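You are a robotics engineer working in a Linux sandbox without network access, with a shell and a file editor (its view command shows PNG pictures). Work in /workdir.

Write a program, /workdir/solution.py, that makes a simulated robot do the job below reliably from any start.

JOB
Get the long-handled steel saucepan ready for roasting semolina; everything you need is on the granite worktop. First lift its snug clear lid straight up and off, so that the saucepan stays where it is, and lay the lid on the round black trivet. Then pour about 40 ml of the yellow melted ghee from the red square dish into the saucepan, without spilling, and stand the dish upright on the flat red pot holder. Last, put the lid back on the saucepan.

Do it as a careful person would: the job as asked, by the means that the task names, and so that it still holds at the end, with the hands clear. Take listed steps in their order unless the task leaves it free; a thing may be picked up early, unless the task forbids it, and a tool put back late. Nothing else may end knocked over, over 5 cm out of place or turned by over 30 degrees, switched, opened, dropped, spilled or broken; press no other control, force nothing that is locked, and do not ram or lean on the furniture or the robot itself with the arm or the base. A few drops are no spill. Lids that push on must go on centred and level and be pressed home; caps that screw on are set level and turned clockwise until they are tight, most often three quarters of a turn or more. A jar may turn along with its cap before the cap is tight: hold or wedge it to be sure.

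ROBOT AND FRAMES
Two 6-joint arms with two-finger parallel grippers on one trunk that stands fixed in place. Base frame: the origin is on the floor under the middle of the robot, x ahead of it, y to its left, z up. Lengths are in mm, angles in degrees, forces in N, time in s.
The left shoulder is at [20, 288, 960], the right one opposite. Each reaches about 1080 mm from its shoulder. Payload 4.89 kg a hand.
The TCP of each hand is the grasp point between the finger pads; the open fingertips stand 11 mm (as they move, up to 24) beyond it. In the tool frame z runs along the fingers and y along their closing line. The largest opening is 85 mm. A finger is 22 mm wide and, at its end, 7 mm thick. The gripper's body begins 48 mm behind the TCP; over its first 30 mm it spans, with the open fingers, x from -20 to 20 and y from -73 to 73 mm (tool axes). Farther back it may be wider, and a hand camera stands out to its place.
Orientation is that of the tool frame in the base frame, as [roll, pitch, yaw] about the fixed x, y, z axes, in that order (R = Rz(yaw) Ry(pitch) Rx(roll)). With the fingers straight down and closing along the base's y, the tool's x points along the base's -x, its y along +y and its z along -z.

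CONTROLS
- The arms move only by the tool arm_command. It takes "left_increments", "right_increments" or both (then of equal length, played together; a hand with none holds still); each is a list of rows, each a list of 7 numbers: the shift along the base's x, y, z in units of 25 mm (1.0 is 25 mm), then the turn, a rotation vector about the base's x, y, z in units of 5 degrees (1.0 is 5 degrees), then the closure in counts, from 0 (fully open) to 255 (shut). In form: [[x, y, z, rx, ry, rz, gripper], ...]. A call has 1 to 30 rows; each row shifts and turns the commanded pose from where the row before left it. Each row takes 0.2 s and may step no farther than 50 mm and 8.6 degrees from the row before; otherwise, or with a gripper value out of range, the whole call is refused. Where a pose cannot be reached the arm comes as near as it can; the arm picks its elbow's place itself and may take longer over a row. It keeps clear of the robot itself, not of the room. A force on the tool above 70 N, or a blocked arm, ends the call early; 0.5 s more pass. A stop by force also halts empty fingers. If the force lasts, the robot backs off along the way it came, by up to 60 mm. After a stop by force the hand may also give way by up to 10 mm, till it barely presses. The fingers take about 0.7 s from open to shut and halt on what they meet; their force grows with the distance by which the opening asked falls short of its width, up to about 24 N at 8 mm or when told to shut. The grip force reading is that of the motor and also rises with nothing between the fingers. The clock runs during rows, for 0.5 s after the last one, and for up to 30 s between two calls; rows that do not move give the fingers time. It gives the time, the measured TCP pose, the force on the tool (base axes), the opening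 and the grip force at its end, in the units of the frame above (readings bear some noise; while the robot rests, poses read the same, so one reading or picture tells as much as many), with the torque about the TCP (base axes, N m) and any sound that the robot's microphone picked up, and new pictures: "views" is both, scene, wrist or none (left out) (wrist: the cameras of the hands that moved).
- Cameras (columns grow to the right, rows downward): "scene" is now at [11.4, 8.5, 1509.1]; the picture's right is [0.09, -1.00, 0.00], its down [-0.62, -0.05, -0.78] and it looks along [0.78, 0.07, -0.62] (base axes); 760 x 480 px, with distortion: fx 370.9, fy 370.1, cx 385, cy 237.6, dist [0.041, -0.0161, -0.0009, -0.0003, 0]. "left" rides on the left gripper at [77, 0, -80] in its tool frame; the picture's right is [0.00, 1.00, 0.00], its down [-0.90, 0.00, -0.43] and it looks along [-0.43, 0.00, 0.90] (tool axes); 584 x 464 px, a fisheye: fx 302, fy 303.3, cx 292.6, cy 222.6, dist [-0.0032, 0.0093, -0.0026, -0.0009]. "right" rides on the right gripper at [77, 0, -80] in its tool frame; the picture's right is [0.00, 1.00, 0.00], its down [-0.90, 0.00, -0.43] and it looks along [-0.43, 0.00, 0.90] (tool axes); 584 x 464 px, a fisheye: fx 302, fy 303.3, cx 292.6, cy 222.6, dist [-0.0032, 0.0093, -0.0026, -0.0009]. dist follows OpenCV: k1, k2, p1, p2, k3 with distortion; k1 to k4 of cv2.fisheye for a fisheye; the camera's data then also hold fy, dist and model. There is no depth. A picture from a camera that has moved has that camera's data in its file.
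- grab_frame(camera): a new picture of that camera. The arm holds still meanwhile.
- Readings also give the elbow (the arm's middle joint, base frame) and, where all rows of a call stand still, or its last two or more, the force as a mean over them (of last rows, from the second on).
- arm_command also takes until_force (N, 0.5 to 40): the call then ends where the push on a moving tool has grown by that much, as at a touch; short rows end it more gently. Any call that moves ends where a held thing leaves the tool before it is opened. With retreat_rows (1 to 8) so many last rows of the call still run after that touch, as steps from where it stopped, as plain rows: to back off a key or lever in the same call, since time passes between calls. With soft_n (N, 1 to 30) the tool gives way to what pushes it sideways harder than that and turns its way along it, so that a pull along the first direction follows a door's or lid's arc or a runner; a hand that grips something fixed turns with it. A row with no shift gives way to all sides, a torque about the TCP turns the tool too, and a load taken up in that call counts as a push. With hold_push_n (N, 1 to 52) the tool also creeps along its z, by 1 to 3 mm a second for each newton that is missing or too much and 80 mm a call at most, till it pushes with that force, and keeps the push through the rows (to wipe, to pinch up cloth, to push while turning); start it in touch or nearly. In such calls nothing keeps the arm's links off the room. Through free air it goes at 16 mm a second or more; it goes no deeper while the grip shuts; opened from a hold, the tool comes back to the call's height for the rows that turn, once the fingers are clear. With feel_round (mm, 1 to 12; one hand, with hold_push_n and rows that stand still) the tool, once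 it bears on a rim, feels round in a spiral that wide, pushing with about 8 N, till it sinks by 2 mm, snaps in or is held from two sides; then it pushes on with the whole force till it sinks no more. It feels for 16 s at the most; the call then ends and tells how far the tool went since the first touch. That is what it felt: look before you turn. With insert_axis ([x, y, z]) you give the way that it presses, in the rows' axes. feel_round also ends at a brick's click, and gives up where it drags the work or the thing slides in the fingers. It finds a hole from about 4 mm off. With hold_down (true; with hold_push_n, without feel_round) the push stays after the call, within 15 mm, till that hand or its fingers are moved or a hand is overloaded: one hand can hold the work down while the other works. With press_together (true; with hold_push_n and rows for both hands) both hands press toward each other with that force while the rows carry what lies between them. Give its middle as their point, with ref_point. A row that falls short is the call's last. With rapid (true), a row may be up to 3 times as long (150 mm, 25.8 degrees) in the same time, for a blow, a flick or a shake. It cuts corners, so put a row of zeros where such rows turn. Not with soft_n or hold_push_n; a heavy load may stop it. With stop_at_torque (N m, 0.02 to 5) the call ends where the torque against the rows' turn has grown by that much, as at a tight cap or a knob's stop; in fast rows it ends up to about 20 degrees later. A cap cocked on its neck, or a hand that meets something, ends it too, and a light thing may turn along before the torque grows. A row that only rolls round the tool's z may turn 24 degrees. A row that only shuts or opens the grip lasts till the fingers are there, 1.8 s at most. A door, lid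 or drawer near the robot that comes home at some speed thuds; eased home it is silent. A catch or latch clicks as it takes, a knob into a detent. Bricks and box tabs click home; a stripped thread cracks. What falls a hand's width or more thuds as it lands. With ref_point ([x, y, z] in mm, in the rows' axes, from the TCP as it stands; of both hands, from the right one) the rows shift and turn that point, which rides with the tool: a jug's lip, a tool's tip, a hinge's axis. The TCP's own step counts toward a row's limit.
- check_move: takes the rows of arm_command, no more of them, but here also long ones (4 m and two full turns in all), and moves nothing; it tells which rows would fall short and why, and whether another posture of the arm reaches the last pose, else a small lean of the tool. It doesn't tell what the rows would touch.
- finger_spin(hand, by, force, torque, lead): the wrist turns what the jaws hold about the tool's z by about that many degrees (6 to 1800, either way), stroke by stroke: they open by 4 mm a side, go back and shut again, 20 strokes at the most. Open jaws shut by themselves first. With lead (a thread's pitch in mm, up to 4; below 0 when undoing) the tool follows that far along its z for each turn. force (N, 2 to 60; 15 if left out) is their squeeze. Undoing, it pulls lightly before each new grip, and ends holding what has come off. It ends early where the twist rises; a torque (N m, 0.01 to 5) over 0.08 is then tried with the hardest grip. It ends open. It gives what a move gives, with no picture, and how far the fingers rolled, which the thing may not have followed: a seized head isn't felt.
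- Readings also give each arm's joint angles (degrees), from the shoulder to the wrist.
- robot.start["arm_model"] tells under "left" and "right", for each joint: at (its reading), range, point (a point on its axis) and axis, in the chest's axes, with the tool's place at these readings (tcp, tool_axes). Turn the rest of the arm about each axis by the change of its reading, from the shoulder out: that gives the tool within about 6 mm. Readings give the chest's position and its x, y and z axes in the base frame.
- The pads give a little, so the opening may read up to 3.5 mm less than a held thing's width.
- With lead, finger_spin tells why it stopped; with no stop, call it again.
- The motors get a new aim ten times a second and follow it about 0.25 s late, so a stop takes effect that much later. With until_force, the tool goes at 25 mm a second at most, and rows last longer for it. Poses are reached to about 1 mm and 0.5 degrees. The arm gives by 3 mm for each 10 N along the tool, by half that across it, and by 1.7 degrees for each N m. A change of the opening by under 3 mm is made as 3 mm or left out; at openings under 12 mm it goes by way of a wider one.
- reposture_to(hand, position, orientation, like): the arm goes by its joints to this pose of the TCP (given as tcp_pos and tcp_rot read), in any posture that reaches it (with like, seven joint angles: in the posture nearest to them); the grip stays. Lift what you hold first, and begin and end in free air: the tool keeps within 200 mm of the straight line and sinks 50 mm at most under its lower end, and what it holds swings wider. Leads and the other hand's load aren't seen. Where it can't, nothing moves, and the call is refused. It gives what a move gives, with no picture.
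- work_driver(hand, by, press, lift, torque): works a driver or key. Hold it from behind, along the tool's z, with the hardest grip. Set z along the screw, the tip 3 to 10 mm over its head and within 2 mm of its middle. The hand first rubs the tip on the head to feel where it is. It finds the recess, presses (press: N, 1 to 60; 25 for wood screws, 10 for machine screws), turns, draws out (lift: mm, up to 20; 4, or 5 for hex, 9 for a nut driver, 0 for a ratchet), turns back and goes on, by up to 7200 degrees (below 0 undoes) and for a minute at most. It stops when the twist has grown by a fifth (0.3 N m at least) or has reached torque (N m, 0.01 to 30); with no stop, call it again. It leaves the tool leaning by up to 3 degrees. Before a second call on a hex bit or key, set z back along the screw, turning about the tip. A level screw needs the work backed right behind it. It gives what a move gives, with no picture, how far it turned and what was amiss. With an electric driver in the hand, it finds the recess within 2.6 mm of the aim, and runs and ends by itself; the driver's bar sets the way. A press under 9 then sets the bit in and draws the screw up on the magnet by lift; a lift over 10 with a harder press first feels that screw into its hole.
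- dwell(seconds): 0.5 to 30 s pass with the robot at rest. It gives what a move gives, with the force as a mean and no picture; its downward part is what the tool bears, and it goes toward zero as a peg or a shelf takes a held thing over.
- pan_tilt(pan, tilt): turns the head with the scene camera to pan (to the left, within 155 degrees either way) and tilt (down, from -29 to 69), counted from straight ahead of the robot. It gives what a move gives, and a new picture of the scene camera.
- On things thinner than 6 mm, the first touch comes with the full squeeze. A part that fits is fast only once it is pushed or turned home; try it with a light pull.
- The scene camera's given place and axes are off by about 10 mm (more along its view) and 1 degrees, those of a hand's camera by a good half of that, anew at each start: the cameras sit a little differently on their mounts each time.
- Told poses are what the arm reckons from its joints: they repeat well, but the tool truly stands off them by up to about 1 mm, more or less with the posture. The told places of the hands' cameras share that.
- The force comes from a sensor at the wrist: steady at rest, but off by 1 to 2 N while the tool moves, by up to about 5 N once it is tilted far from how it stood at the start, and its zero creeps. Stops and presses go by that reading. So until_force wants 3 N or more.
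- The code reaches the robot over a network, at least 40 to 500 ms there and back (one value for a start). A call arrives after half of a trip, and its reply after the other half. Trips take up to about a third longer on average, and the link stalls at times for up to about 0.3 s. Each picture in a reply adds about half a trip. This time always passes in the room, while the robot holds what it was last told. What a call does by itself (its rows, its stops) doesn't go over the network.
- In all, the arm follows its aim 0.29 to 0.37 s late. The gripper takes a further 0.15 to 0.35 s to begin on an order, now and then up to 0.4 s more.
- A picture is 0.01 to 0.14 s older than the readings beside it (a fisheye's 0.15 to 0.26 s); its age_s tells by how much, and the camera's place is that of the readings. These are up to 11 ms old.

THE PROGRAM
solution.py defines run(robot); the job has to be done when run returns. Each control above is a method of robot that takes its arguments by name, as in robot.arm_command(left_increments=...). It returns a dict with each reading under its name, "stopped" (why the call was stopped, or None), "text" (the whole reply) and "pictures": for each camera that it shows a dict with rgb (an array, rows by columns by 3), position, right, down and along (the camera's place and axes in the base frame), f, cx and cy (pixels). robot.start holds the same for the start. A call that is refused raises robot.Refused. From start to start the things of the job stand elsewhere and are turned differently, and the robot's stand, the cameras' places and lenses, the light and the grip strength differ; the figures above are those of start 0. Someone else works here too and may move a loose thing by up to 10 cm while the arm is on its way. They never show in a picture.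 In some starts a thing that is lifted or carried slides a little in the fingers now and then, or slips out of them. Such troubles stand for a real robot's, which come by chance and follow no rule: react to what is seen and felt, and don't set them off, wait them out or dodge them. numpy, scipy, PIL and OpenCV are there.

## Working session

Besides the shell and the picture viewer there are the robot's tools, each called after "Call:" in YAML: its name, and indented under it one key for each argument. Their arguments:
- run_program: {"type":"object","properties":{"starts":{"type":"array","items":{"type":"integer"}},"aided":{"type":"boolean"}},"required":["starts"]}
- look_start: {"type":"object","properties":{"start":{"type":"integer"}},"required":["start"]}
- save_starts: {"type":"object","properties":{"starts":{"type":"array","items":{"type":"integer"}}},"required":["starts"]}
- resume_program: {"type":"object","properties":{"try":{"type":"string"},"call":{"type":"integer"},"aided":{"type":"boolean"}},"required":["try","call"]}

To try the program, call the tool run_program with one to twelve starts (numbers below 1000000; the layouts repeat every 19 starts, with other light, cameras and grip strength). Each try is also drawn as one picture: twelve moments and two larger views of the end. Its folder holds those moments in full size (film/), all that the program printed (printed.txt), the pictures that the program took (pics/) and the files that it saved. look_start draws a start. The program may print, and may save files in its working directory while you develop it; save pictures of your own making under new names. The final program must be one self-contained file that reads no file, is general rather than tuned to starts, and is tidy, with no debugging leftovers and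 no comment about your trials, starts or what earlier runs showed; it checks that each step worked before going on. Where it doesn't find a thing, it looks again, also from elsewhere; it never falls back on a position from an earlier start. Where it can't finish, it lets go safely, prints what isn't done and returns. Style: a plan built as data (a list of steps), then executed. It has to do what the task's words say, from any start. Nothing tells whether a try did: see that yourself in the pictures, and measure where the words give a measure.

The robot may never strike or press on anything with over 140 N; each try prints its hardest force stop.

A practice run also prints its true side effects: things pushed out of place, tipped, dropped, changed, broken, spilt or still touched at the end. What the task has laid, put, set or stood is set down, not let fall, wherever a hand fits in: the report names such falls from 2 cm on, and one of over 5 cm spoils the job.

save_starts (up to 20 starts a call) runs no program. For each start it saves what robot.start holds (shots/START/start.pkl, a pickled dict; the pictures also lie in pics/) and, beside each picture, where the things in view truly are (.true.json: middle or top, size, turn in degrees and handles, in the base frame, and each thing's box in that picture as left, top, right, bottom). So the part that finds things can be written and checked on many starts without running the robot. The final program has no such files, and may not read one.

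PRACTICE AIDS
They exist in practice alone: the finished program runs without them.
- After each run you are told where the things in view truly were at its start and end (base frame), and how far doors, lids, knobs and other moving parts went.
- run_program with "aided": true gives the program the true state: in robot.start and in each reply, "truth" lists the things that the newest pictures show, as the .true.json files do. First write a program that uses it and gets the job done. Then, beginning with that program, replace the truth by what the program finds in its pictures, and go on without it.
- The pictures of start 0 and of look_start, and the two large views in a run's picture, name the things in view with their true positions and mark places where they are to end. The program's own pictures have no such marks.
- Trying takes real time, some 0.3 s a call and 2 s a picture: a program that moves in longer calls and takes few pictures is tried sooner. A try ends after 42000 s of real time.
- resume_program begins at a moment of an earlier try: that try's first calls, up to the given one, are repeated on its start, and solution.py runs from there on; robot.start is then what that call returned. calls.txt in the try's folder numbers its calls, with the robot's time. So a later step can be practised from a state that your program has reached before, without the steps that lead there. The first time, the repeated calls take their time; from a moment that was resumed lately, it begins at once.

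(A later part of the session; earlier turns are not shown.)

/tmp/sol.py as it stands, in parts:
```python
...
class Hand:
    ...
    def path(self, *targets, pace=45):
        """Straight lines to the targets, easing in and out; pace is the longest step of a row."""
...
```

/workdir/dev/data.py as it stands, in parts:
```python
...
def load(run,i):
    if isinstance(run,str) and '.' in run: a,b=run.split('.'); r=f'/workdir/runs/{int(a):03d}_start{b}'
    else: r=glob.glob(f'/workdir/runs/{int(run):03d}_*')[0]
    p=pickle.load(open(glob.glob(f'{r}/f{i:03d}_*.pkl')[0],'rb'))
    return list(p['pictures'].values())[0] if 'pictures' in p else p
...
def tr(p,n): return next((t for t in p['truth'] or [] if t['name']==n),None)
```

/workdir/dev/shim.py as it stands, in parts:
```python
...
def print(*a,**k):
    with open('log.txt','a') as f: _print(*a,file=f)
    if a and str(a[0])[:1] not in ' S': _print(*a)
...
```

```bash
cd /workdir; cat dev/shim.py; echo ------; cat dev/dry.py; echo ------; cat dev/data.py; echo -----; cat dev/sum.py; echo -----; cat dev/t13.py; echo ----; cat dev/x1.py; ls dev runs | head -120
```

```text
# ======== DEV SHIM
import pickle as _pk, time as _time, traceback as _tb
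np.set_printoptions(precision=1, suppress=True, linewidth=170)
_print=print
def print(*a,**k):
    with open('log.txt','a') as f: _print(*a,file=f)
    if a and str(a[0])[:1] not in ' S': _print(*a)
class _Spy:
    def __init__(s, r): s.r=r; s.start=r.start; s.Refused=r.Refused; s.n=0; s.last=r.start; s.truth={}; s.note(r.start)
    def note(s, rep):
        for t in rep.get('truth') or []:
            old=s.truth.get(t['name'])
            s.truth[t['name']]=t
            held=_J and ((t['name']=='saucepan lid' and _J[0].left.held) or (t['name']=='red square dish' and _J[0].right.held))
            if old and not held and (apart(old['centre'],t['centre'])>7 or abs(old['centre'][2]-t['centre'][2])>30): print(' MOVED',t['name'],old['centre'],old['yaw'],'->',t['centre'],t['yaw'],'tilt',t['tilt'],'time',rep.get('time_s'))
    def __getattr__(s, name):
        def call(**kw):
            rep=getattr(s.r,name)(**kw); s.note(rep)
            if 'left_tcp_pos' in rep: s.last=rep
            l=s.last
            if name=='arm_command':
                h='left' if 'left_increments' in kw else 'right'
                snd=[x for x in rep['text'].split('\n') if 'sound' in x.lower() or 'heard' in x.lower()]
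                print('   ',l['time_s'],h[0],len(kw[h+'_increments']),l[h+'_tcp_pos'],l[h+'_tcp_rot'],'F',l[h+'_wrist_force'],'w',l[h+'_width'],kw.get('until_force',''),(l['stopped'] or '')[:75],*snd)
            if name=='check_move' and 'every row' not in rep['text']: print('    check',rep['text'][:300])
            for cam,p in (rep.get('pictures') or {}).items():
                p=dict(p); p['state']={k:v for k,v in l.items() if k not in('pictures','truth','text')}; p['truth']=rep.get('truth'); p['cam']=cam
                p['mount']=_J[0].hands[cam].mount if cam!='scene' else np.zeros(6)
                p['held']=cam!='scene' and _J[0].hands[cam].held and (_J[0].hands[cam].held.p,_J[0].hands[cam].held.r.as_quat())
                _pk.dump(p,open(f'f{s.n:03d}_{cam}_.pkl','wb')); s.n+=1
            return rep
        return call
_J=[]; _S=[]
_bp=best_pose
def best_pose(*a):
    r=_bp(*a); _S.append(round(float(r[1]),2)); return r
_TN={'lid':'saucepan lid','trivet':'trivet','dish':'red square dish','pot holder':'pot holder','saucepan':'saucepan'}
def _true(name):
    t=_J[0].robot.truth.get(_TN[name])
    if not t: return None
    c=np.array(t['centre'],float)
    if name=='saucepan': c=c-83*direction(t['yaw'])
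    return c
def _wrapfind(th):
    def f(view,c,r):
        t0=_time.process_time(); _S.clear(); p=th.find(view,c,r); t=_true(th.name)
        print(' find',th.name,'pic',_J[0].robot.n-1,p and (p.p,round(p.yaw,1),round(p.tilt,1)),'err',(p.p-t)[:2] if p and t is not None else None,_S[:8],'cpu',round(_time.process_time()-t0,2))
        return p
    return th._replace(find=f)
LID,PAN,TRIVET,DISH,HOLDER=map(_wrapfind,(LID,PAN,TRIVET,DISH,HOLDER))
def _after(name,fn):
    old=getattr(Job,name)
    def new(self,*a):
        r=old(self,*a); fn(self); return r
    setattr(Job,name,new)
def _held(h,G):
    d=G@h.held; t=_true('lid' if h.side=='left' else 'dish'); print(' held',h.side,'pic',_J[0].robot.n-1,d.p,d.r.as_rotvec(degrees=True),'tilt',round(h.load.tilt,1),'err',t is not None and h.load.apply([0,0,-25.3 if h.side=='right' else 18.3])-t,_S[-1])
_after('check_lid_in_hand',lambda j:_held(j.left,KNOB_GRIP))
_after('check_dish_in_hand',lambda j:_held(j.right,WALL_GRIP))
_after('measure_ghee',lambda j:print(' GHEE',round(j.ghee_now,1),'first',j.ghee_at_first,'tilt',j.last_tilt))
_co=carry_out
def carry_out(job,step):
    print('STEP',step.goal,job.robot.last['time_s']); r=_co(job,step)
    if step.goal.startswith(('calib','gauge')): print(' mounts',job.left.mount.round(2).tolist(),job.right.mount.round(2).tolist())
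    if step.goal.startswith('lay'): print(' handle',job.handle_heading,(job.robot.truth.get('saucepan') or {}).get('yaw'))
    return r
_init=Job.__init__
def _newinit(self,r): _init(self,r); _J.append(self)
Job.__init__=_newinit
_run=run
def run(robot):
    _J.clear()
    try: _run(_Spy(robot))
    except Exception: print(_tb.format_exc())
------
def _notip(self,heading,steepest):
    print(' DRY tip',heading,round(steepest,1)); self.last_tilt=steepest; self.ghee_at_first+=40
Job.tip_dish=_notip
------
import pickle,glob,json,numpy as np
np.set_printoptions(suppress=True,linewidth=170,precision=1)
def load(run,i):
    if isinstance(run,str) and '.' in run: a,b=run.split('.'); r=f'/workdir/runs/{int(a):03d}_start{b}'
    else: r=glob.glob(f'/workdir/runs/{int(run):03d}_*')[0]
    p=pickle.load(open(glob.glob(f'{r}/f{i:03d}_*.pkl')[0],'rb'))
    return list(p['pictures'].values())[0] if 'pictures' in p else p
def shot(s):
    d=pickle.load(open(f'/workdir/shots/{s}/start.pkl','rb')); th={}
    for c in ['left','right','scene']:
        for t in json.load(open(f'/workdir/shots/{s}/pics/000_{c}.true.json'))['things']: th[t['name']]=t
    return d,th
def finds(name,runs='0[1-9][1-9]'):
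    import re,os
    for d in sorted(glob.glob(f'/workdir/runs/{runs}_*')):
        f=d+'/log.txt' if os.path.exists(d+'/log.txt') else d+'/printed.txt'
        key=f"{int(d.split('/')[-1][:3])}.{d.split('start')[1]}"
        for l in open(f):
            m=re.match(rf' {name} pic (\d+)',l)
            if m: yield key,int(m.group(1))
def tr(p,n): return next((t for t in p['truth'] or [] if t['name']==n),None)
-----
import sys,glob,re,os
# sum.py RUN : condensed events
for d in sorted(glob.glob(f'/workdir/runs/{int(sys.argv[1]):03d}_*'),key=lambda d:int(d.split('start')[1])):
    f=d+'/log.txt' if os.path.exists(d+'/log.txt') else d+'/printed.txt'
    print('==',d.split('/')[-1]); errs={}; first=set()
    for l in open(f):
        l=l.rstrip()
        if l.startswith(' find'):
            m=re.search(r'find (.*) pic (\d+) .*err (\[.*?\]|None) (\[.*\])',l); e=m.group(3)
            big=e=='None' or max(abs(float(x)) for x in e[1:-1].split())>{'trivet':8,'pot holder':12}.get(m.group(1),2.5)
            if big: print('  ',l[:150])
        elif l.startswith(' held'):
            m=re.search(r'(\[.*?\]) (\[.*?\]) tilt.*err (\[.*?\]|False)',l); v=[abs(float(x)) for g in (1,2) for x in m.group(g)[1:-1].split()]
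            e=0 if m.group(3)=='False' else max(abs(float(x)) for x in m.group(3)[1:-1].split())
            if max(v)>2.5 or e>2.5: print('  ',l[:150])
        elif re.match(r' +\d+\.\d [lr] ',l):
            if ('stopped' in l and 'changed by as much' not in l) or 'sound' in l or 'heard' in l: print('  ',l[:220])
        elif l.startswith(('STEP',' mounts')): pass
        else: print('  ',l[:200])
-----
----
def _exp(self):
    h=self.left
    def tr(): return {k:(t['centre'],t['tilt'],t.get('foot_top_z'),t['handles'][0][2]) for k,t in self.robot.truth.items() if 'saucepan' in k}
    v=self.locate(LID,self.over_knob(50)); f=fit_lid(v,self.places[LID],[],[1]*5)[0]; print('  FIRST',f.p,f.r.as_rotvec(degrees=True),tr())
    for off,mode in [((0,0),0),((2,0),0),((0,3),0),((-4,0),0),((0,-6),0),((4,0),1),((-9,0),1)]:
        print('OFFSET',off,mode)
        self.places[PAN]=Pose(np.append(_true('saucepan')[:2],995))
        self.take_lid()
        self.locate(PAN, self.over_lid_seat(75))
        seat=self.places[PAN].at_height(997).moved([*off,0])
        self.check_lid_in_hand(h.path(h.holding_at(seat.moved(19*UP))))
        h.move(h.holding_at(seat.moved((LID_SKIRT + 4) * UP)))
        h.feel(h.holding_at(seat.moved(-8*UP)),5); h.look(); print('  touch',h.load.p,h.read('mean force'),h.read('torque'),tr())
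        if mode==0:
            h.feel(h.holding_at(seat.moved(-8*UP)),12); h.look(); print('  touch2',h.load.p,h.read('mean force'),h.read('torque'),tr())
        else:
            h._command([h.pose]*10,hold_push_n=10,soft_n=1); print('  push',h.load.p,h.read('wrist_force'),h.read('torque'))
        h.let_go(OPEN)
        v=self.locate(LID,self.over_knob(50)); f=fit_lid(v,self.places[LID],[],[1]*5)[0]
        print('  RESULT',f.p,f.r.as_rotvec(degrees=True),tr())
PLAN=PLAN[:3]+[Step('exp',_exp,None)]
ATTEMPTS=1
dev:
data.py
dry.py
e1.py
e2.py
e3.py
e4.py
geo.py
lib0.py
mont.py
p1.py
p1_old.py
p2.py
pm.py
shim.py
sum.py
x1.py

runs:
002_start0
003_start0
004_start0
005_start0
006_start7
007_start0
008_start0
009_start23
010_start23
011_start1
011_start2
011_start3
011_start4
011_start5
011_start6
011_start8
011_start9
012_start10
012_start11
012_start12
012_start13
012_start14
012_start15
012_start16
012_start17
012_start18
012_start20
012_start21
012_start26cat: dev/t13.py: No such file or directory
```

```bash
cd /workdir; ls . /tmp/*.py; cat t13.py 2>/dev/null || cat /tmp/t13.py; echo; cat t8.py 2>/dev/null || cat /tmp/t8.py; cat dev/pm.py
```

```text
/tmp/sol.py

.:
dev
m0.pkl
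m0.png
m1.pkl
m12.png
m16.png
m4.png
m8.png
pics
runs
shots
solution.py
start0
summ.py
t.py
t10.py
t11.py
t12.py
t13.py
t2.py
t3.py
t4.py
t5.py
t6.py
t7.py
t8.py
t9.py
v.png
v2.png
import sys,time,re; sys.path.insert(0,'dev'); sys.path.insert(0,'/tmp')
from data import *
from sol import *
rows=[]
for k,i in finds('find lid'):
    p=load(k,i); v=View(p,p['mount']); t=tr(p,'saucepan lid')
    if not t: continue
    d='/workdir/runs/%03d_start%s'%(int(k.split('.')[0]),k.split('.')[1]); import os
    l=[l for l in open(d+'/log.txt' if os.path.exists(d+'/log.txt') else d+'/printed.txt') if l.startswith(f' find lid pic {i} ')][0]
    m=re.search(r'array\(\[(.*?)\]',l)
    if not m: continue
    c=np.array([float(x) for x in m.group(1).split(',')]); ok=apart(c,t['centre'])<10
    g=v.tones(0.8).mean(-1); P=Pose(c)
    knob=v.sample(g,P.apply(level_grid((KNOB_TOP-3)*UP,12,3).reshape(1,-1,3)))[0]
    around=np.nanmedian(v.sample(g,P.apply(unit_ring(36)[None]*102)))
    band=np.nanmedian(v.sample(g,P.apply(unit_ring(36)[None]*86+UP)))
    edge=circle_score(v,[(20.5,KNOB_TOP-8,1)],1.5)(lambda q:P.apply(q[None])).mean()
    rows.append((ok,c[2]>960,around-np.percentile(knob,90),band-np.percentile(knob,90),knob.std(),edge))
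R=np.array(rows,float); np.set_printoptions(precision=2)
for ok in (1,0):
    for hi in (1,0):
        r=R[(R[:,0]==ok)&(R[:,1]==hi)][:,2:]; print('true' if ok else 'false','pan' if hi else 'trivet',len(r),r.min(0),np.median(r,0),r.max(0))

import sys,time,glob; sys.path.insert(0,'dev'); sys.path.insert(0,'/tmp')
from data import *
from sol import *
def tr(p,n): return [t for t in p['truth'] if t['name']==n][0]
np.set_printoptions(precision=1,linewidth=200)
rng=np.random.default_rng(0)
L=[(10,i) for i in (12,14,15,16,22,24,38,46,54,55,56,61,62,63,68)]+[(8,i) for i in (12,14,19,29,30,35)]
for run,i in L:
    p=load(run,i); v=View(p,p['mount']); t=tr(p,'saucepan lid'); c=np.array(t['centre'])-[0,0,18.3]
    t0=time.process_time(); b=find_lid(v,c+[5,-7,0],[140,140]); dt=time.process_time()-t0
    fs=[(z,round(fit_lid(v,r)[1],2)) for z in LID_HEIGHTS for r in [spot_lid(v,c,[140,140],z)] if r]
    print(run,i,'true tilt',t['tilt'],b.p-c,b.r.as_rotvec(degrees=True),fs,'cpu %.1f'%dt)
print('in hand')
for run,i in [(10,i) for i in (17,18,19,25,27,33,35,41,43,49,51,57,59,64,65,66,67)]+[(8,i) for i in (15,16,17,18,31,32,33,34)]:
    p=load(run,i); v=View(p,p['mount']); t=tr(p,'saucepan lid'); c=np.array(t['centre'])-[0,0,18.3]
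    out=[]
    for k in range(3):
        g=Pose(c).changed([*rng.uniform(-7,7,3),*rng.uniform(-5,5,2),0]); b,f=fit_lid(v,g); out.append(f'{b.p-c} {b.tilt:.1f} {f:.2f}')
    print(run,i,t['tilt'],*out,sep=' | ')
import sys,glob,pickle
sys.path.insert(0,'/workdir/dev')
from data import load
from PIL import Image, ImageDraw
# pm.py out cols scale run.start:idx ...
ims=[Image.fromarray(load(a.split(':')[0],int(a.split(':')[1]))['rgb']) for a in sys.argv[4:]]
cols=int(sys.argv[2]);scale=float(sys.argv[3])
w=min(i.size[0] for i in ims);h=min(i.size[1] for i in ims)
M=Image.new('RGB',(w*cols,h*((len(ims)+cols-1)//cols)))
for k,i in enumerate(ims):
    if i.size[0]!=w: i=i.resize((w,int(i.size[1]*w/i.size[0])))
    ImageDraw.Draw(i).text((40,4),sys.argv[4+k],fill=(0,255,0)); M.paste(i,(w*(k%cols),h*(k//cols)))
if scale!=1: M=M.resize((int(M.size[0]*scale),int(M.size[1]*scale)),Image.LANCZOS)
M.save(sys.argv[1])
```

```bash
cd /workdir; grep -n -v '^ find\|^ held' runs/012_start20/log.txt | sed -n '/put the lid back/,$p' | head -70; echo; grep -n -A30 'put the lid back' runs/012_start18/log.txt | head -60
```

```text
84:STEP put the lid back on the saucepan 133.1
85:    137.1 l 15 [720.9, 565.2, 1087.3] [-179.9, 0.2, -180.0] F [-0.1, -0.1, 0.6] w 85.2  
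87:    139.5 l 6 [721.1, 562.8, 1002.3] [179.8, -0.1, -180.0] F [0.1, -0.1, 0.2] w 85.2  
89:    140.9 l 1 [721.0, 565.3, 997.3] [179.8, -0.1, -180.0] F [0.0, 0.3, 0.1] w 85.2  
90:    142.6 l 5 [721.1, 563.5, 977.2] [-179.7, -0.1, -180.0] F [0.2, 0.1, 0.2] w 85.2 8 
91:    145.9 l 1 [721.0, 563.6, 977.5] [-179.7, -0.1, -180.0] F [-0.1, 0.7, 0.1] w 40.9  
92:    148.4 l 9 [721.3, 564.8, 993.9] [-179.7, -0.1, -180.0] F [0.4, 0.0, -3.4] w 40.9  
93:    151.5 l 6 [720.9, 563.9, 1081.6] [179.8, 0.3, -180.0] F [0.3, -0.2, -3.3] w 40.9  
95:    153.7 l 12 [676.2, 385.6, 1130.5] [179.4, 0.1, 180.0] F [0.3, 0.1, 0.2] w 0.0  stopped in row 6 (left hand): the held thing left the tool; the commanded p heard: thud
96:put the lid back on the saucepan: the left hand stopped short: stopped in row 6 (left hand): the held thing left the tool; the commanded pose is now the measured one
97:    155.7 l 1 [676.0, 385.6, 1130.7] [179.5, 0.1, -179.9] F [0.3, -0.1, 0.1] w 85.2  
98:    157.5 l 5 [675.9, 385.7, 1185.3] [179.5, 0.1, 180.0] F [0.4, 0.0, -0.3] w 85.2  
99:    160.0 l 9 [721.8, 563.3, 1087.2] [179.8, -0.1, -180.0] F [0.3, -0.4, 0.4] w 85.2  
101:    162.5 l 7 [716.2, 560.2, 989.0] [179.8, -0.1, -180.0] F [0.3, -0.2, 0.4] w 85.2  
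103:    164.0 l 1 [717.5, 561.2, 984.9] [-179.7, -0.1, 180.0] F [0.1, 0.2, 0.6] w 85.2  
104:    165.8 l 5 [717.7, 561.6, 965.8] [179.9, 0.2, -180.0] F [0.2, -0.2, 0.4] w 85.2 8 
105:    168.8 l 1 [717.8, 561.6, 965.3] [-180.0, 0.3, -180.0] F [-0.1, 0.0, -0.1] w 0.0  
106:put the lid back on the saucepan: the fingers missed the knob
107:    170.8 l 1 [717.7, 561.6, 965.4] [179.9, 0.3, -180.0] F [0.1, -0.1, 0.1] w 85.2  
108:    172.5 l 5 [717.3, 561.6, 1020.9] [179.9, 0.3, -180.0] F [0.4, -0.1, -0.5] w 85.2  
109:    174.0 l 4 [717.0, 561.3, 1074.8] [-180.0, 0.2, -180.0] F [0.3, 0.1, 0.1] w 85.2  
111:    176.9 l 9 [668.1, 430.4, 1079.7] [179.9, -0.2, 180.0] F [0.2, 0.7, 0.2] w 85.2  
113:    179.8 l 9 [717.4, 561.0, 1075.1] [179.9, -0.2, 180.0] F [0.3, 0.0, 0.2] w 85.2  
115:    182.8 l 9 [668.1, 430.2, 1079.6] [-179.7, 0.0, -180.0] F [0.5, 0.7, 0.2] w 85.2  
117:    185.8 l 9 [717.4, 560.8, 1074.2] [-179.7, 0.0, -180.0] F [-0.2, 0.3, 0.4] w 85.2  
119:    188.8 l 9 [667.8, 430.5, 1080.8] [179.8, 0.0, -180.0] F [0.3, 0.4, 0.2] w 85.2  
121:    192.9 l 7 [622.9, 467.5, 1155.3] [179.9, 0.2, -180.0] F [0.7, -0.2, -0.4] w 85.2  
123:    196.2 l 9 [717.5, 561.2, 1071.6] [-180.0, -0.1, -180.0] F [0.0, -0.1, 0.3] w 85.2  
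125:    199.1 l 9 [668.4, 430.4, 1079.6] [-180.0, -0.1, -180.0] F [0.4, 0.7, 0.2] w 85.2  
127:    202.0 l 9 [716.6, 562.1, 1074.4] [-180.0, -0.1, -180.0] F [0.3, 0.5, 0.1] w 85.2  
129:    205.0 l 9 [669.6, 429.8, 1079.5] [-180.0, 0.5, -179.9] F [0.0, 0.6, 0.1] w 85.2  
131:    208.0 l 9 [716.8, 560.5, 1074.2] [-180.0, -0.1, 180.0] F [0.3, 0.2, 0.2] w 85.2  
133:    212.8 l 9 [620.0, 474.9, 1154.5] [-180.0, -0.1, 180.0] F [0.3, 0.5, 0.0] w 85.2  
135:    216.0 l 9 [717.4, 561.3, 1072.2] [-180.0, -0.1, 180.0] F [0.2, -0.2, 0.3] w 85.2  
137:    219.0 l 9 [668.0, 430.0, 1080.5] [-180.0, -0.1, 180.0] F [0.1, 0.4, 0.1] w 85.2  
139:    222.0 l 9 [717.5, 561.5, 1074.5] [180.0, 0.2, -180.0] F [0.2, -0.1, 0.2] w 85.2  
141:    225.0 l 9 [667.6, 430.0, 1080.5] [180.0, 0.2, -180.0] F [-0.1, 0.2, 0.0] w 85.2  
143:    228.0 l 9 [717.4, 560.3, 1074.1] [180.0, 0.2, -180.0] F [0.4, 0.1, 0.4] w 85.2  
145:    234.0 l 13 [648.3, 244.1, 1154.1] [-179.9, -0.3, 180.0] F [0.3, 0.5, 0.3] w 85.2  
147:    236.7 l 7 [657.1, 263.3, 1061.3] [179.9, 0.1, 180.0] F [0.0, 0.0, 0.6] w 85.2  
149:    238.1 l 1 [656.2, 263.2, 1059.6] [179.9, 0.1, 180.0] F [0.2, 0.1, 0.7] w 85.2  
150:    240.0 l 6 [657.2, 263.0, 1039.5] [-179.6, -0.1, -180.0] F [0.1, 0.1, 0.5] w 85.2 8 
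151:    243.1 l 1 [657.2, 263.0, 1039.7] [-179.6, -0.1, -180.0] F [0.0, 0.0, 0.5] w 0.0  
152:put the lid back on the saucepan: the fingers missed the knob
153:    245.4 l 1 [657.3, 263.0, 1039.7] [-179.6, -0.1, -180.0] F [0.2, 0.1, 0.5] w 85.2  
154:    247.1 l 5 [657.2, 263.1, 1094.1] [-179.8, -0.3, 180.0] F [-0.1, 0.1, -0.6] w 85.2  
155:    248.7 l 4 [656.8, 263.1, 1149.0] [179.9, 0.2, 180.0] F [0.3, 0.1, -0.1] w 85.2  
157:    251.1 l 6 [657.5, 264.1, 1062.2] [179.9, 0.1, 180.0] F [0.0, 0.1, 0.3] w 85.2  
159:    252.5 l 1 [657.5, 263.9, 1059.4] [179.9, 0.1, 180.0] F [0.1, 0.2, 0.4] w 85.2  
160:    254.4 l 6 [657.4, 264.8, 1039.1] [-179.6, -0.2, -180.0] F [0.0, 0.1, 0.4] w 85.2 8 
161:    257.3 l 1 [657.3, 264.7, 1038.1] [-179.6, -0.2, -180.0] F [0.2, -0.2, 0.5] w 0.0  
162:put the lid back on the saucepan: the fingers missed the knob
163:    259.8 r 9 [479.3, -519.8, 1200.1] [180.0, 0.0, -179.8] F [0.3, 0.1, 0.0] w 31.9  
164:    262.7 l 11 [479.4, 520.0, 1200.5] [179.8, 0.0, 179.9] F [0.5, -0.4, 0.0] w 0.0  
165:Not done: put the lid back on the saucepan; take the hands clear

83:STEP put the lid back on the saucepan 141.9
84-    146.0 l 15 [691.6, 511.3, 1087.1] [179.9, -0.1, -180.0] F [0.1, -0.2, 1.0] w 85.1  
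85- find lid pic 31 (array([690.7, 512. , 929. ]), 0.0, 0.7) err [-1.3 -0. ] [1.1, 0.71] cpu 0.35
86-    148.5 l 6 [690.5, 511.5, 1001.7] [179.9, -0.1, -179.9] F [0.2, -0.3, 0.6] w 85.1  
87- find lid pic 32 (array([691.2, 512.6, 929.2]), -0.0, 0.2) err [-0.8  0.6] [1.0, 0.71] cpu 0.38
88-    149.9 l 1 [691.6, 512.5, 997.3] [179.9, -0.1, -180.0] F [0.7, -0.2, 0.8] w 85.1  
89-    152.0 l 6 [691.3, 512.7, 976.9] [-179.6, 0.4, -179.9] F [0.4, -0.4, 0.8] w 85.1 8 
90-    155.4 l 1 [691.2, 512.7, 977.1] [-179.6, 0.4, -179.9] F [-0.8, -0.3, 3.5] w 40.9  
91-    158.0 l 9 [691.2, 512.6, 992.8] [180.0, -0.1, -180.0] F [0.2, -0.5, -2.6] w 40.9  
92-    160.7 l 6 [691.4, 512.9, 1082.2] [179.9, 0.0, 179.8] F [0.5, -0.1, 0.1] w 5.5  stopped in row 5 (left hand): the held thing left the tool; the commanded p
93:put the lid back on the saucepan: the left hand stopped short: stopped in row 5 (left hand): the held thing left the tool; the commanded pose is now the measured one
94-    162.8 l 1 [691.5, 512.9, 1082.5] [179.9, 0.1, 179.8] F [0.2, 0.4, 0.0] w 85.1  
95-    164.7 l 5 [691.5, 512.9, 1136.8] [179.9, 0.1, 179.8] F [0.3, 0.3, 0.0] w 85.1  
96-    166.2 l 4 [690.6, 513.0, 1087.9] [179.9, 0.1, 179.8] F [0.5, -0.3, 0.6] w 85.1  
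97- find lid pic 34 (array([689.6, 506.3, 928.5]), 0.0, 0.3) err [-1.4 -0.7] [1.1, 0.72] cpu 0.38
98-    168.7 l 6 [690.4, 506.2, 1001.1] [179.9, -0.3, -179.7] F [0.0, 0.2, 0.6] w 85.1  
99- find lid pic 35 (array([690. , 506.7, 929.4]), 0.0, 0.2) err [-1.  -0.3] [1.0, 0.74] cpu 0.32
100-    170.2 l 1 [689.9, 506.1, 997.2] [179.9, 0.1, 179.8] F [0.2, 0.3, 0.6] w 85.1  
101-    172.0 l 5 [690.1, 506.8, 977.5] [-179.6, 0.1, -179.7] F [0.7, -0.3, 0.3] w 85.1 8 
102-    175.6 l 1 [690.0, 506.8, 977.7] [-179.6, 0.1, -179.7] F [0.0, 1.1, 0.9] w 40.9  
103-    178.2 l 9 [690.1, 506.8, 992.9] [179.9, 0.1, 179.8] F [0.5, 0.0, -2.6] w 40.9  
104-    181.4 l 6 [690.5, 506.8, 1082.0] [179.9, 0.1, 179.8] F [0.1, 0.2, -2.4] w 40.9  
105- held left pic 36 [-0.3  0.8 -0.5] [0.  0.2 0.2] tilt 0.2 err [-0.7  0.6  0.8] 0.65
106-    185.4 l 14 [688.1, 100.9, 1164.1] [179.9, 0.1, 179.8] F [0.6, 0.8, -2.4] w 40.5  
107- find saucepan pic 37 (array([698.8, 100.1, 995. ]), 0.0, 0.0) err [-1.2  0.1] [0.4, 0.45, 0.55] cpu 0.22
108-    187.3 l 4 [689.1, 99.4, 1118.1] [179.9, 0.1, 179.8] F [0.3, 0.0, -2.2] w 40.5  
109- find saucepan pic 38 (array([698.6, 100. , 995. ]), 0.0, 0.0) err [-1.4 -0. ] [0.34, 0.41, 0.55] cpu 0.23
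110-    189.3 l 4 [698.7, 99.3, 1064.4] [-179.6, 0.1, -179.7] F [0.1, -0.1, -2.4] w 40.5  
111- held left pic 39 [-1.3  4.9 -3.6] [ 6.7 -0.5 -0.3] tilt 6.4 err [-1.7 -0.2  1. ] 0.73
112-    190.6 l 1 [700.9, 100.7, 1064.2] [-173.3, -0.5, -179.9] F [0.2, -0.1, -2.4] w 40.5  
113-    192.7 l 6 [700.4, 101.9, 1049.3] [-173.3, -0.4, -179.9] F [0.2, -0.4, -0.7] w 40.5 12 stopped in row 6 (left hand): the force on the tool changed by as much as w
114-    194.4 l 1 [700.5, 101.9, 1049.6] [-173.3, -0.3, -179.9] F [0.6, -0.4, 0.5] w 85.1  
115-    196.2 l 5 [700.2, 107.5, 1103.5] [-173.3, -0.3, -179.8] F [0.2, -0.4, -0.2] w 85.1  
116-    197.6 l 3 [698.7, 100.4, 1115.4] [-180.0, -0.3, -179.8] F [0.3, 0.2, 0.3] w 85.1  
117- find lid pic 40 (array([699.4, 100.6, 997.4]), 0.0, 1.2) err [-0.6 -0.4] [1.41, 0.71] cpu 0.43
118-STEP take the hands clear 197.6
119-    201.5 l 13 [479.5, 519.4, 1200.2] [180.0, 0.0, 179.7] F [0.4, -0.1, 0.4] w 85.1  
120-    204.6 r 11 [479.4, -520.6, 1200.0] [179.9, 0.1, 179.9] F [0.3, -1.3, 0.3] w 31.9  
121-Done, with 40 ml of ghee poured.
```

```bash
cd /workdir; for s in 20 18; do echo == $s; grep -n '^ held\|^STEP\|left the tool' runs/012_start$s/log.txt | cut -c1-150; done; ls runs/012_start20; cat runs/012_start20/printed.txt | tail -20; ls runs/012_start20/film
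```

```text
== 20
1:STEP find the things on the worktop 0.0
4:STEP calibrate the hand cameras 11.5
16:STEP gauge the hand cameras 45.1
24:STEP lay the lid on the trivet 58.0
36: held left pic 17 [-0.2  0.7  0.2] [-0.4 -0.1 -0. ] tilt 0.4 err [-0.3  1.3  0.7] 0.7
42: held left pic 20 [-0.4  0.7  0.3] [-0.6  0.1 -0. ] tilt 0.3 err [-0.6  1.1  0.6] 0.66
50:STEP pour 40 ml of ghee into the saucepan 90.5
59: held right pic 24 [-0.4 -0.2  0.1] [ 1.6  0.1 -0.3] tilt 2.0 err [ 0.3  0.6 -0.7] 0.22
67: held right pic 26 [ -0.9   2.  -10.4] [ 0.4  0.1 -0.1] tilt 1.1 err [ 0.4 -0.9 -0.3] 0.23
71: held right pic 27 [ -0.8   2.1 -10.6] [ 0.6  0.1 -0.2] tilt 0.9 err [ 0.5 -0.6 -0.5] 0.24
73:STEP stand the dish on the pot holder 117.1
77: held right pic 29 [ -1.1   2.1 -10.8] [ 0.8 -0.  -0.4] tilt 0.2 err [ 1.   0.6 -0.7] 0.22
84:STEP put the lid back on the saucepan 133.1
94: held left pic 33 [0.7 1.1 0. ] [-0.2  0.1 -0. ] tilt 0.2 err [-0.3  1.2  1. ] 0.7
95:    153.7 l 12 [676.2, 385.6, 1130.5] [179.4, 0.1, 180.0] F [0.3, 0.1, 0.2] w 0.0  stopped in row 6 (left hand): the held thing left the tool; the 
96:put the lid back on the saucepan: the left hand stopped short: stopped in row 6 (left hand): the held thing left the tool; the commanded pose is no
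== 18
1:STEP find the things on the worktop 0.0
4:STEP calibrate the hand cameras 12.3
16:STEP gauge the hand cameras 47.0
24:STEP lay the lid on the trivet 62.4
36: held left pic 17 [ 0.7  0.5 -0.1] [-0.3  0.7  0.1] tilt 0.9 err [-1.   0.4  0.4] 0.7
42: held left pic 20 [0.8 0.5 0. ] [-0.2  0.5 -0.3] tilt 0.4 err [-1.2  0.2  0.5] 0.62
50:STEP pour 40 ml of ghee into the saucepan 98.5
59: held right pic 24 [-0.2  0.4  0.8] [ 1.1 -0.6  0.1] tilt 1.3 err [ 0.3  0.9 -1.2] 0.22
66: held right pic 26 [-0.1  2.4 -9.3] [ 1.  -0.5 -0.1] tilt 0.3 err [ 1.1  1.1 -1.3] 0.22
70: held right pic 27 [-0.1  2.5 -9.4] [ 1.  -0.5 -0.1] tilt 0.3 err [ 1.1  1.2 -1.4] 0.22
72:STEP stand the dish on the pot holder 126.1
76: held right pic 29 [  0.2   3.  -14.2] [ 1.2 -0.6 -0.5] tilt 0.4 err [ 1.1  0.2 -1.6] 0.2
83:STEP put the lid back on the saucepan 141.9
92:    160.7 l 6 [691.4, 512.9, 1082.2] [179.9, 0.0, 179.8] F [0.5, -0.1, 0.1] w 5.5  stopped in row 5 (left hand): the held thing left the tool; the 
93:put the lid back on the saucepan: the left hand stopped short: stopped in row 5 (left hand): the held thing left the tool; the commanded pose is no
105: held left pic 36 [-0.3  0.8 -0.5] [0.  0.2 0.2] tilt 0.2 err [-0.7  0.6  0.8] 0.65
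111: held left pic 39 [-1.3  4.9 -3.6] [ 6.7 -0.5 -0.3] tilt 6.4 err [-1.7 -0.2  1. ] 0.73
118:STEP take the hands clear 197.6
calls.txt
f000_scene_.pkl
f001_scene_.pkl
f002_scene_.pkl
f003_scene_.pkl
f004_left_.pkl
f005_left_.pkl
f006_left_.pkl
f007_left_.pkl
f008_right_.pkl
f009_right_.pkl
f010_right_.pkl
f011_right_.pkl
f012_left_.pkl
f013_right_.pkl
f014_left_.pkl
f015_left_.pkl
f016_left_.pkl
f017_left_.pkl
f018_left_.pkl
f019_left_.pkl
f020_left_.pkl
f021_left_.pkl
f022_right_.pkl
f023_right_.pkl
f024_right_.pkl
f025_left_.pkl
f026_right_.pkl
f027_right_.pkl
f028_right_.pkl
f029_right_.pkl
f030_right_.pkl
f031_left_.pkl
f032_left_.pkl
f033_left_.pkl
f034_left_.pkl
f035_left_.pkl
f036_left_.pkl
f037_left_.pkl
f038_left_.pkl
f039_left_.pkl
f040_left_.pkl
f041_left_.pkl
f042_left_.pkl
f043_scene_.pkl
f044_left_.pkl
f045_left_.pkl
f046_left_.pkl
f047_left_.pkl
f048_left_.pkl
f049_left_.pkl
f050_scene_.pkl
f051_left_.pkl
f052_left_.pkl
f053_left_.pkl
f054_left_.pkl
f055_left_.pkl
f056_left_.pkl
f057_scene_.pkl
f058_left_.pkl
f059_left_.pkl
f060_left_.pkl
f061_left_.pkl
film
film.png
log.txt
pics
printed.txt
solution.py
put the lid back on the saucepan: the left hand stopped short: stopped in row 6 (left hand): the held thing left the tool; the commanded pose is now the measured one
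put the lid back on the saucepan: the fingers missed the knob
put the lid back on the saucepan: the fingers missed the knob
put the lid back on the saucepan: the fingers missed the knob
Not done: put the lid back on the saucepan; take the hands clear
00_0s.png
01_9s.png
02_25s.png
03_45s.png
04_65s.png
05_86s.png
06_113s.png
07_137s.png
08_162s.png
09_190s.png
10_230s.png
11_263s.png
```

```bash
cd /workdir; for d in runs/011_* runs/012_*; do f=$d/log.txt; [ -f $f ] || f=$d/printed.txt; echo -n "$(basename $d): "; grep '^ held' $f | python3 -c "
import sys,re
o=[]
for l in sys.stdin:
    m=re.search(r'held (\w)\w+ pic \d+ \[(.*?)\] \[(.*?)\]',l); p=[float(x) for x in m.group(2).split()]; r=[float(x) for x in m.group(3).split()]
    o.append(f'{m.group(1)}{p[2]:.0f}/{max(abs(r[0]),abs(r[1])):.0f}')
print(*o)"; done
```

```text
011_start1: l-0/0 l0/0 r2/0 r-4/1 r-4/0 r-6/1 l1/0 l0/0
011_start2: l0/0 l0/0 r1/1 r-6/1 r-6/1 r-6/1 r-1/2 r-1/2 r-2/1 r-2/1 r-0/2 r-1/2
011_start3: l0/0 l-4/0 r-1/2 r-5/1 r-6/1 r-6/1 l1/0 l0/0
011_start4: l0/0 l0/0 r0/1 r0/1 r1/1 r-0/2 r2/1 r-2/2 l-1/0 l-1/0
011_start5: l-1/0 l-5/0 r-11/1 r-11/1 r-11/1 r-11/1 r1/1 r-2/1 l0/0 l-5/2
011_start6: l0/0 l0/0 r2/0 r-3/2 r-3/2 r-3/1 l0/0 l0/0
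011_start8: l0/0 l0/0 r2/0 r1/1 r1/1 r1/1 l1/0 l1/0
011_start9: l1/1 l1/1 r-1/1 r0/1 r0/1 r0/1 l-0/0 l-5/5 l-4/5
012_start10: l0/0 l0/0 r2/1 r2/1 r2/1 r1/1 l-0/0 l-0/0
012_start11: l1/0 l-1/0 r0/2 r-3/1 r-3/1 r-3/2 l-0/0 l-5/1
012_start12: l1/1 l0/0 r2/0 r1/1 r1/1 r1/1 l-0/0 l-1/0
012_start13: l-0/0 l-4/1 r1/1 r-1/2 r-1/2 r-1/2 l-0/1 l-0/1
012_start14: l-0/0 l-0/0 r1/1 r-6/1 r-6/1 r-9/2 l-1/0 l-4/1
012_start15: l0/1 l0/0 r0/1 r0/1 r0/1 r1/1 l1/0 l1/0
012_start16: l1/0 l1/0 r0/1 r1/1 r1/1 r1/1 l0/0 l0/0
012_start17: l1/0 l1/0 r0/0 r1/0 r-0/1 r-0/1 l-0/0 l0/1
012_start18: l-0/1 l0/0 r1/1 r-9/1 r-9/1 r-14/1 l-0/0 l-4/7
012_start20: l0/0 l0/1 r0/2 r-10/0 r-11/1 r-11/1 l0/0
012_start21: l0/0 l-1/0 l-3/0 r-0/1 r-5/2 r-5/2 r-5/2 l-1/0 l-1/0
012_start26: l0/0 l0/0 r2/0 r1/1 r1/1 r1/1 l0/0 l0/0
```

```bash
cd /workdir; cat t.py; python dev/pm.py v.png 3 0.7 12.20:34 12.20:35 12.20:37 12.20:38 12.20:43 12.20:44; python - <<'E'
import sys; sys.path.insert(0,'dev')
from data import *
for i in (34,35,36,37,38,43,44):
    p=load('12.20',i); print(i,tr(p,'saucepan lid'))
E
```

```text
import sys,time; sys.path.insert(0,'dev')
from p1 import *
from data import *
import p1
ob=p1.best_pose; last=[]
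def bp(*a):
    r=ob(*a); last.append(round(float(r[1]),2)); return r
p1.best_pose=bp
def err(p,t): return None if p is None else (p.p-t)[:2].round(0)
for s in map(int,sys.argv[1:]):
    d,th=shot(s); v=View(d['pictures']['scene']); t0=time.time(); last.clear()
    C=np.array([700,0,0.]); R=[290,700]
    tr=find_trivet(v,C,R); lid=spot_lid(v,C,R,LID_SEATED_Z); di=spot_dish(v,C,R,951.7); ho=find_holder(v,C,R)
    print(s,err(tr,th['trivet']['centre']),err(lid,th['saucepan lid']['centre']),err(di,th['red square dish']['centre']),di and round((di.yaw-th['red square dish']['yaw']+45)%90-45),err(ho,th['pot holder']['centre']),lid and find_handle([v],lid)-th['saucepan']['yaw'],last,round(time.time()-t0,1))
34 {'name': 'saucepan lid', 'centre': [668.0, 433.0, 942.0], 'size': [180.0, 180.0, 58.0], 'yaw': -112.0, 'tilt': 10, 'foot_top_z': [894.0, 990.0], 'handles': [[666.0, 430.0, 965.0]]}
35 {'name': 'saucepan lid', 'centre': [669.0, 433.0, 940.0], 'size': [180.0, 180.0, 58.0], 'yaw': -112.0, 'tilt': 8, 'foot_top_z': [898.0, 983.0], 'handles': [[668.0, 430.0, 963.0]]}
36 {'name': 'saucepan lid', 'centre': [669.0, 433.0, 940.0], 'size': [180.0, 180.0, 58.0], 'yaw': -112.0, 'tilt': 8, 'foot_top_z': [898.0, 983.0], 'handles': [[668.0, 430.0, 963.0]]}
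37 {'name': 'saucepan lid', 'centre': [669.0, 433.0, 940.0], 'size': [180.0, 180.0, 58.0], 'yaw': -112.0, 'tilt': 8, 'foot_top_z': [898.0, 983.0], 'handles': [[668.0, 430.0, 963.0]]}
38 {'name': 'saucepan lid', 'centre': [669.0, 433.0, 940.0], 'size': [180.0, 180.0, 58.0], 'yaw': -112.0, 'tilt': 8, 'foot_top_z': [898.0, 983.0], 'handles': [[668.0, 430.0, 963.0]]}
43 {'name': 'saucepan lid', 'centre': [669.0, 433.0, 940.0], 'size': [180.0, 180.0, 58.0], 'yaw': -112.0, 'tilt': 8, 'foot_top_z': [898.0, 983.0], 'handles': [[668.0, 430.0, 963.0]]}
44 {'name': 'saucepan lid', 'centre': [669.0, 433.0, 940.0], 'size': [180.0, 180.0, 58.0], 'yaw': -112.0, 'tilt': 8, 'foot_top_z': [898.0, 983.0], 'handles': [[668.0, 430.0, 963.0]]}
```

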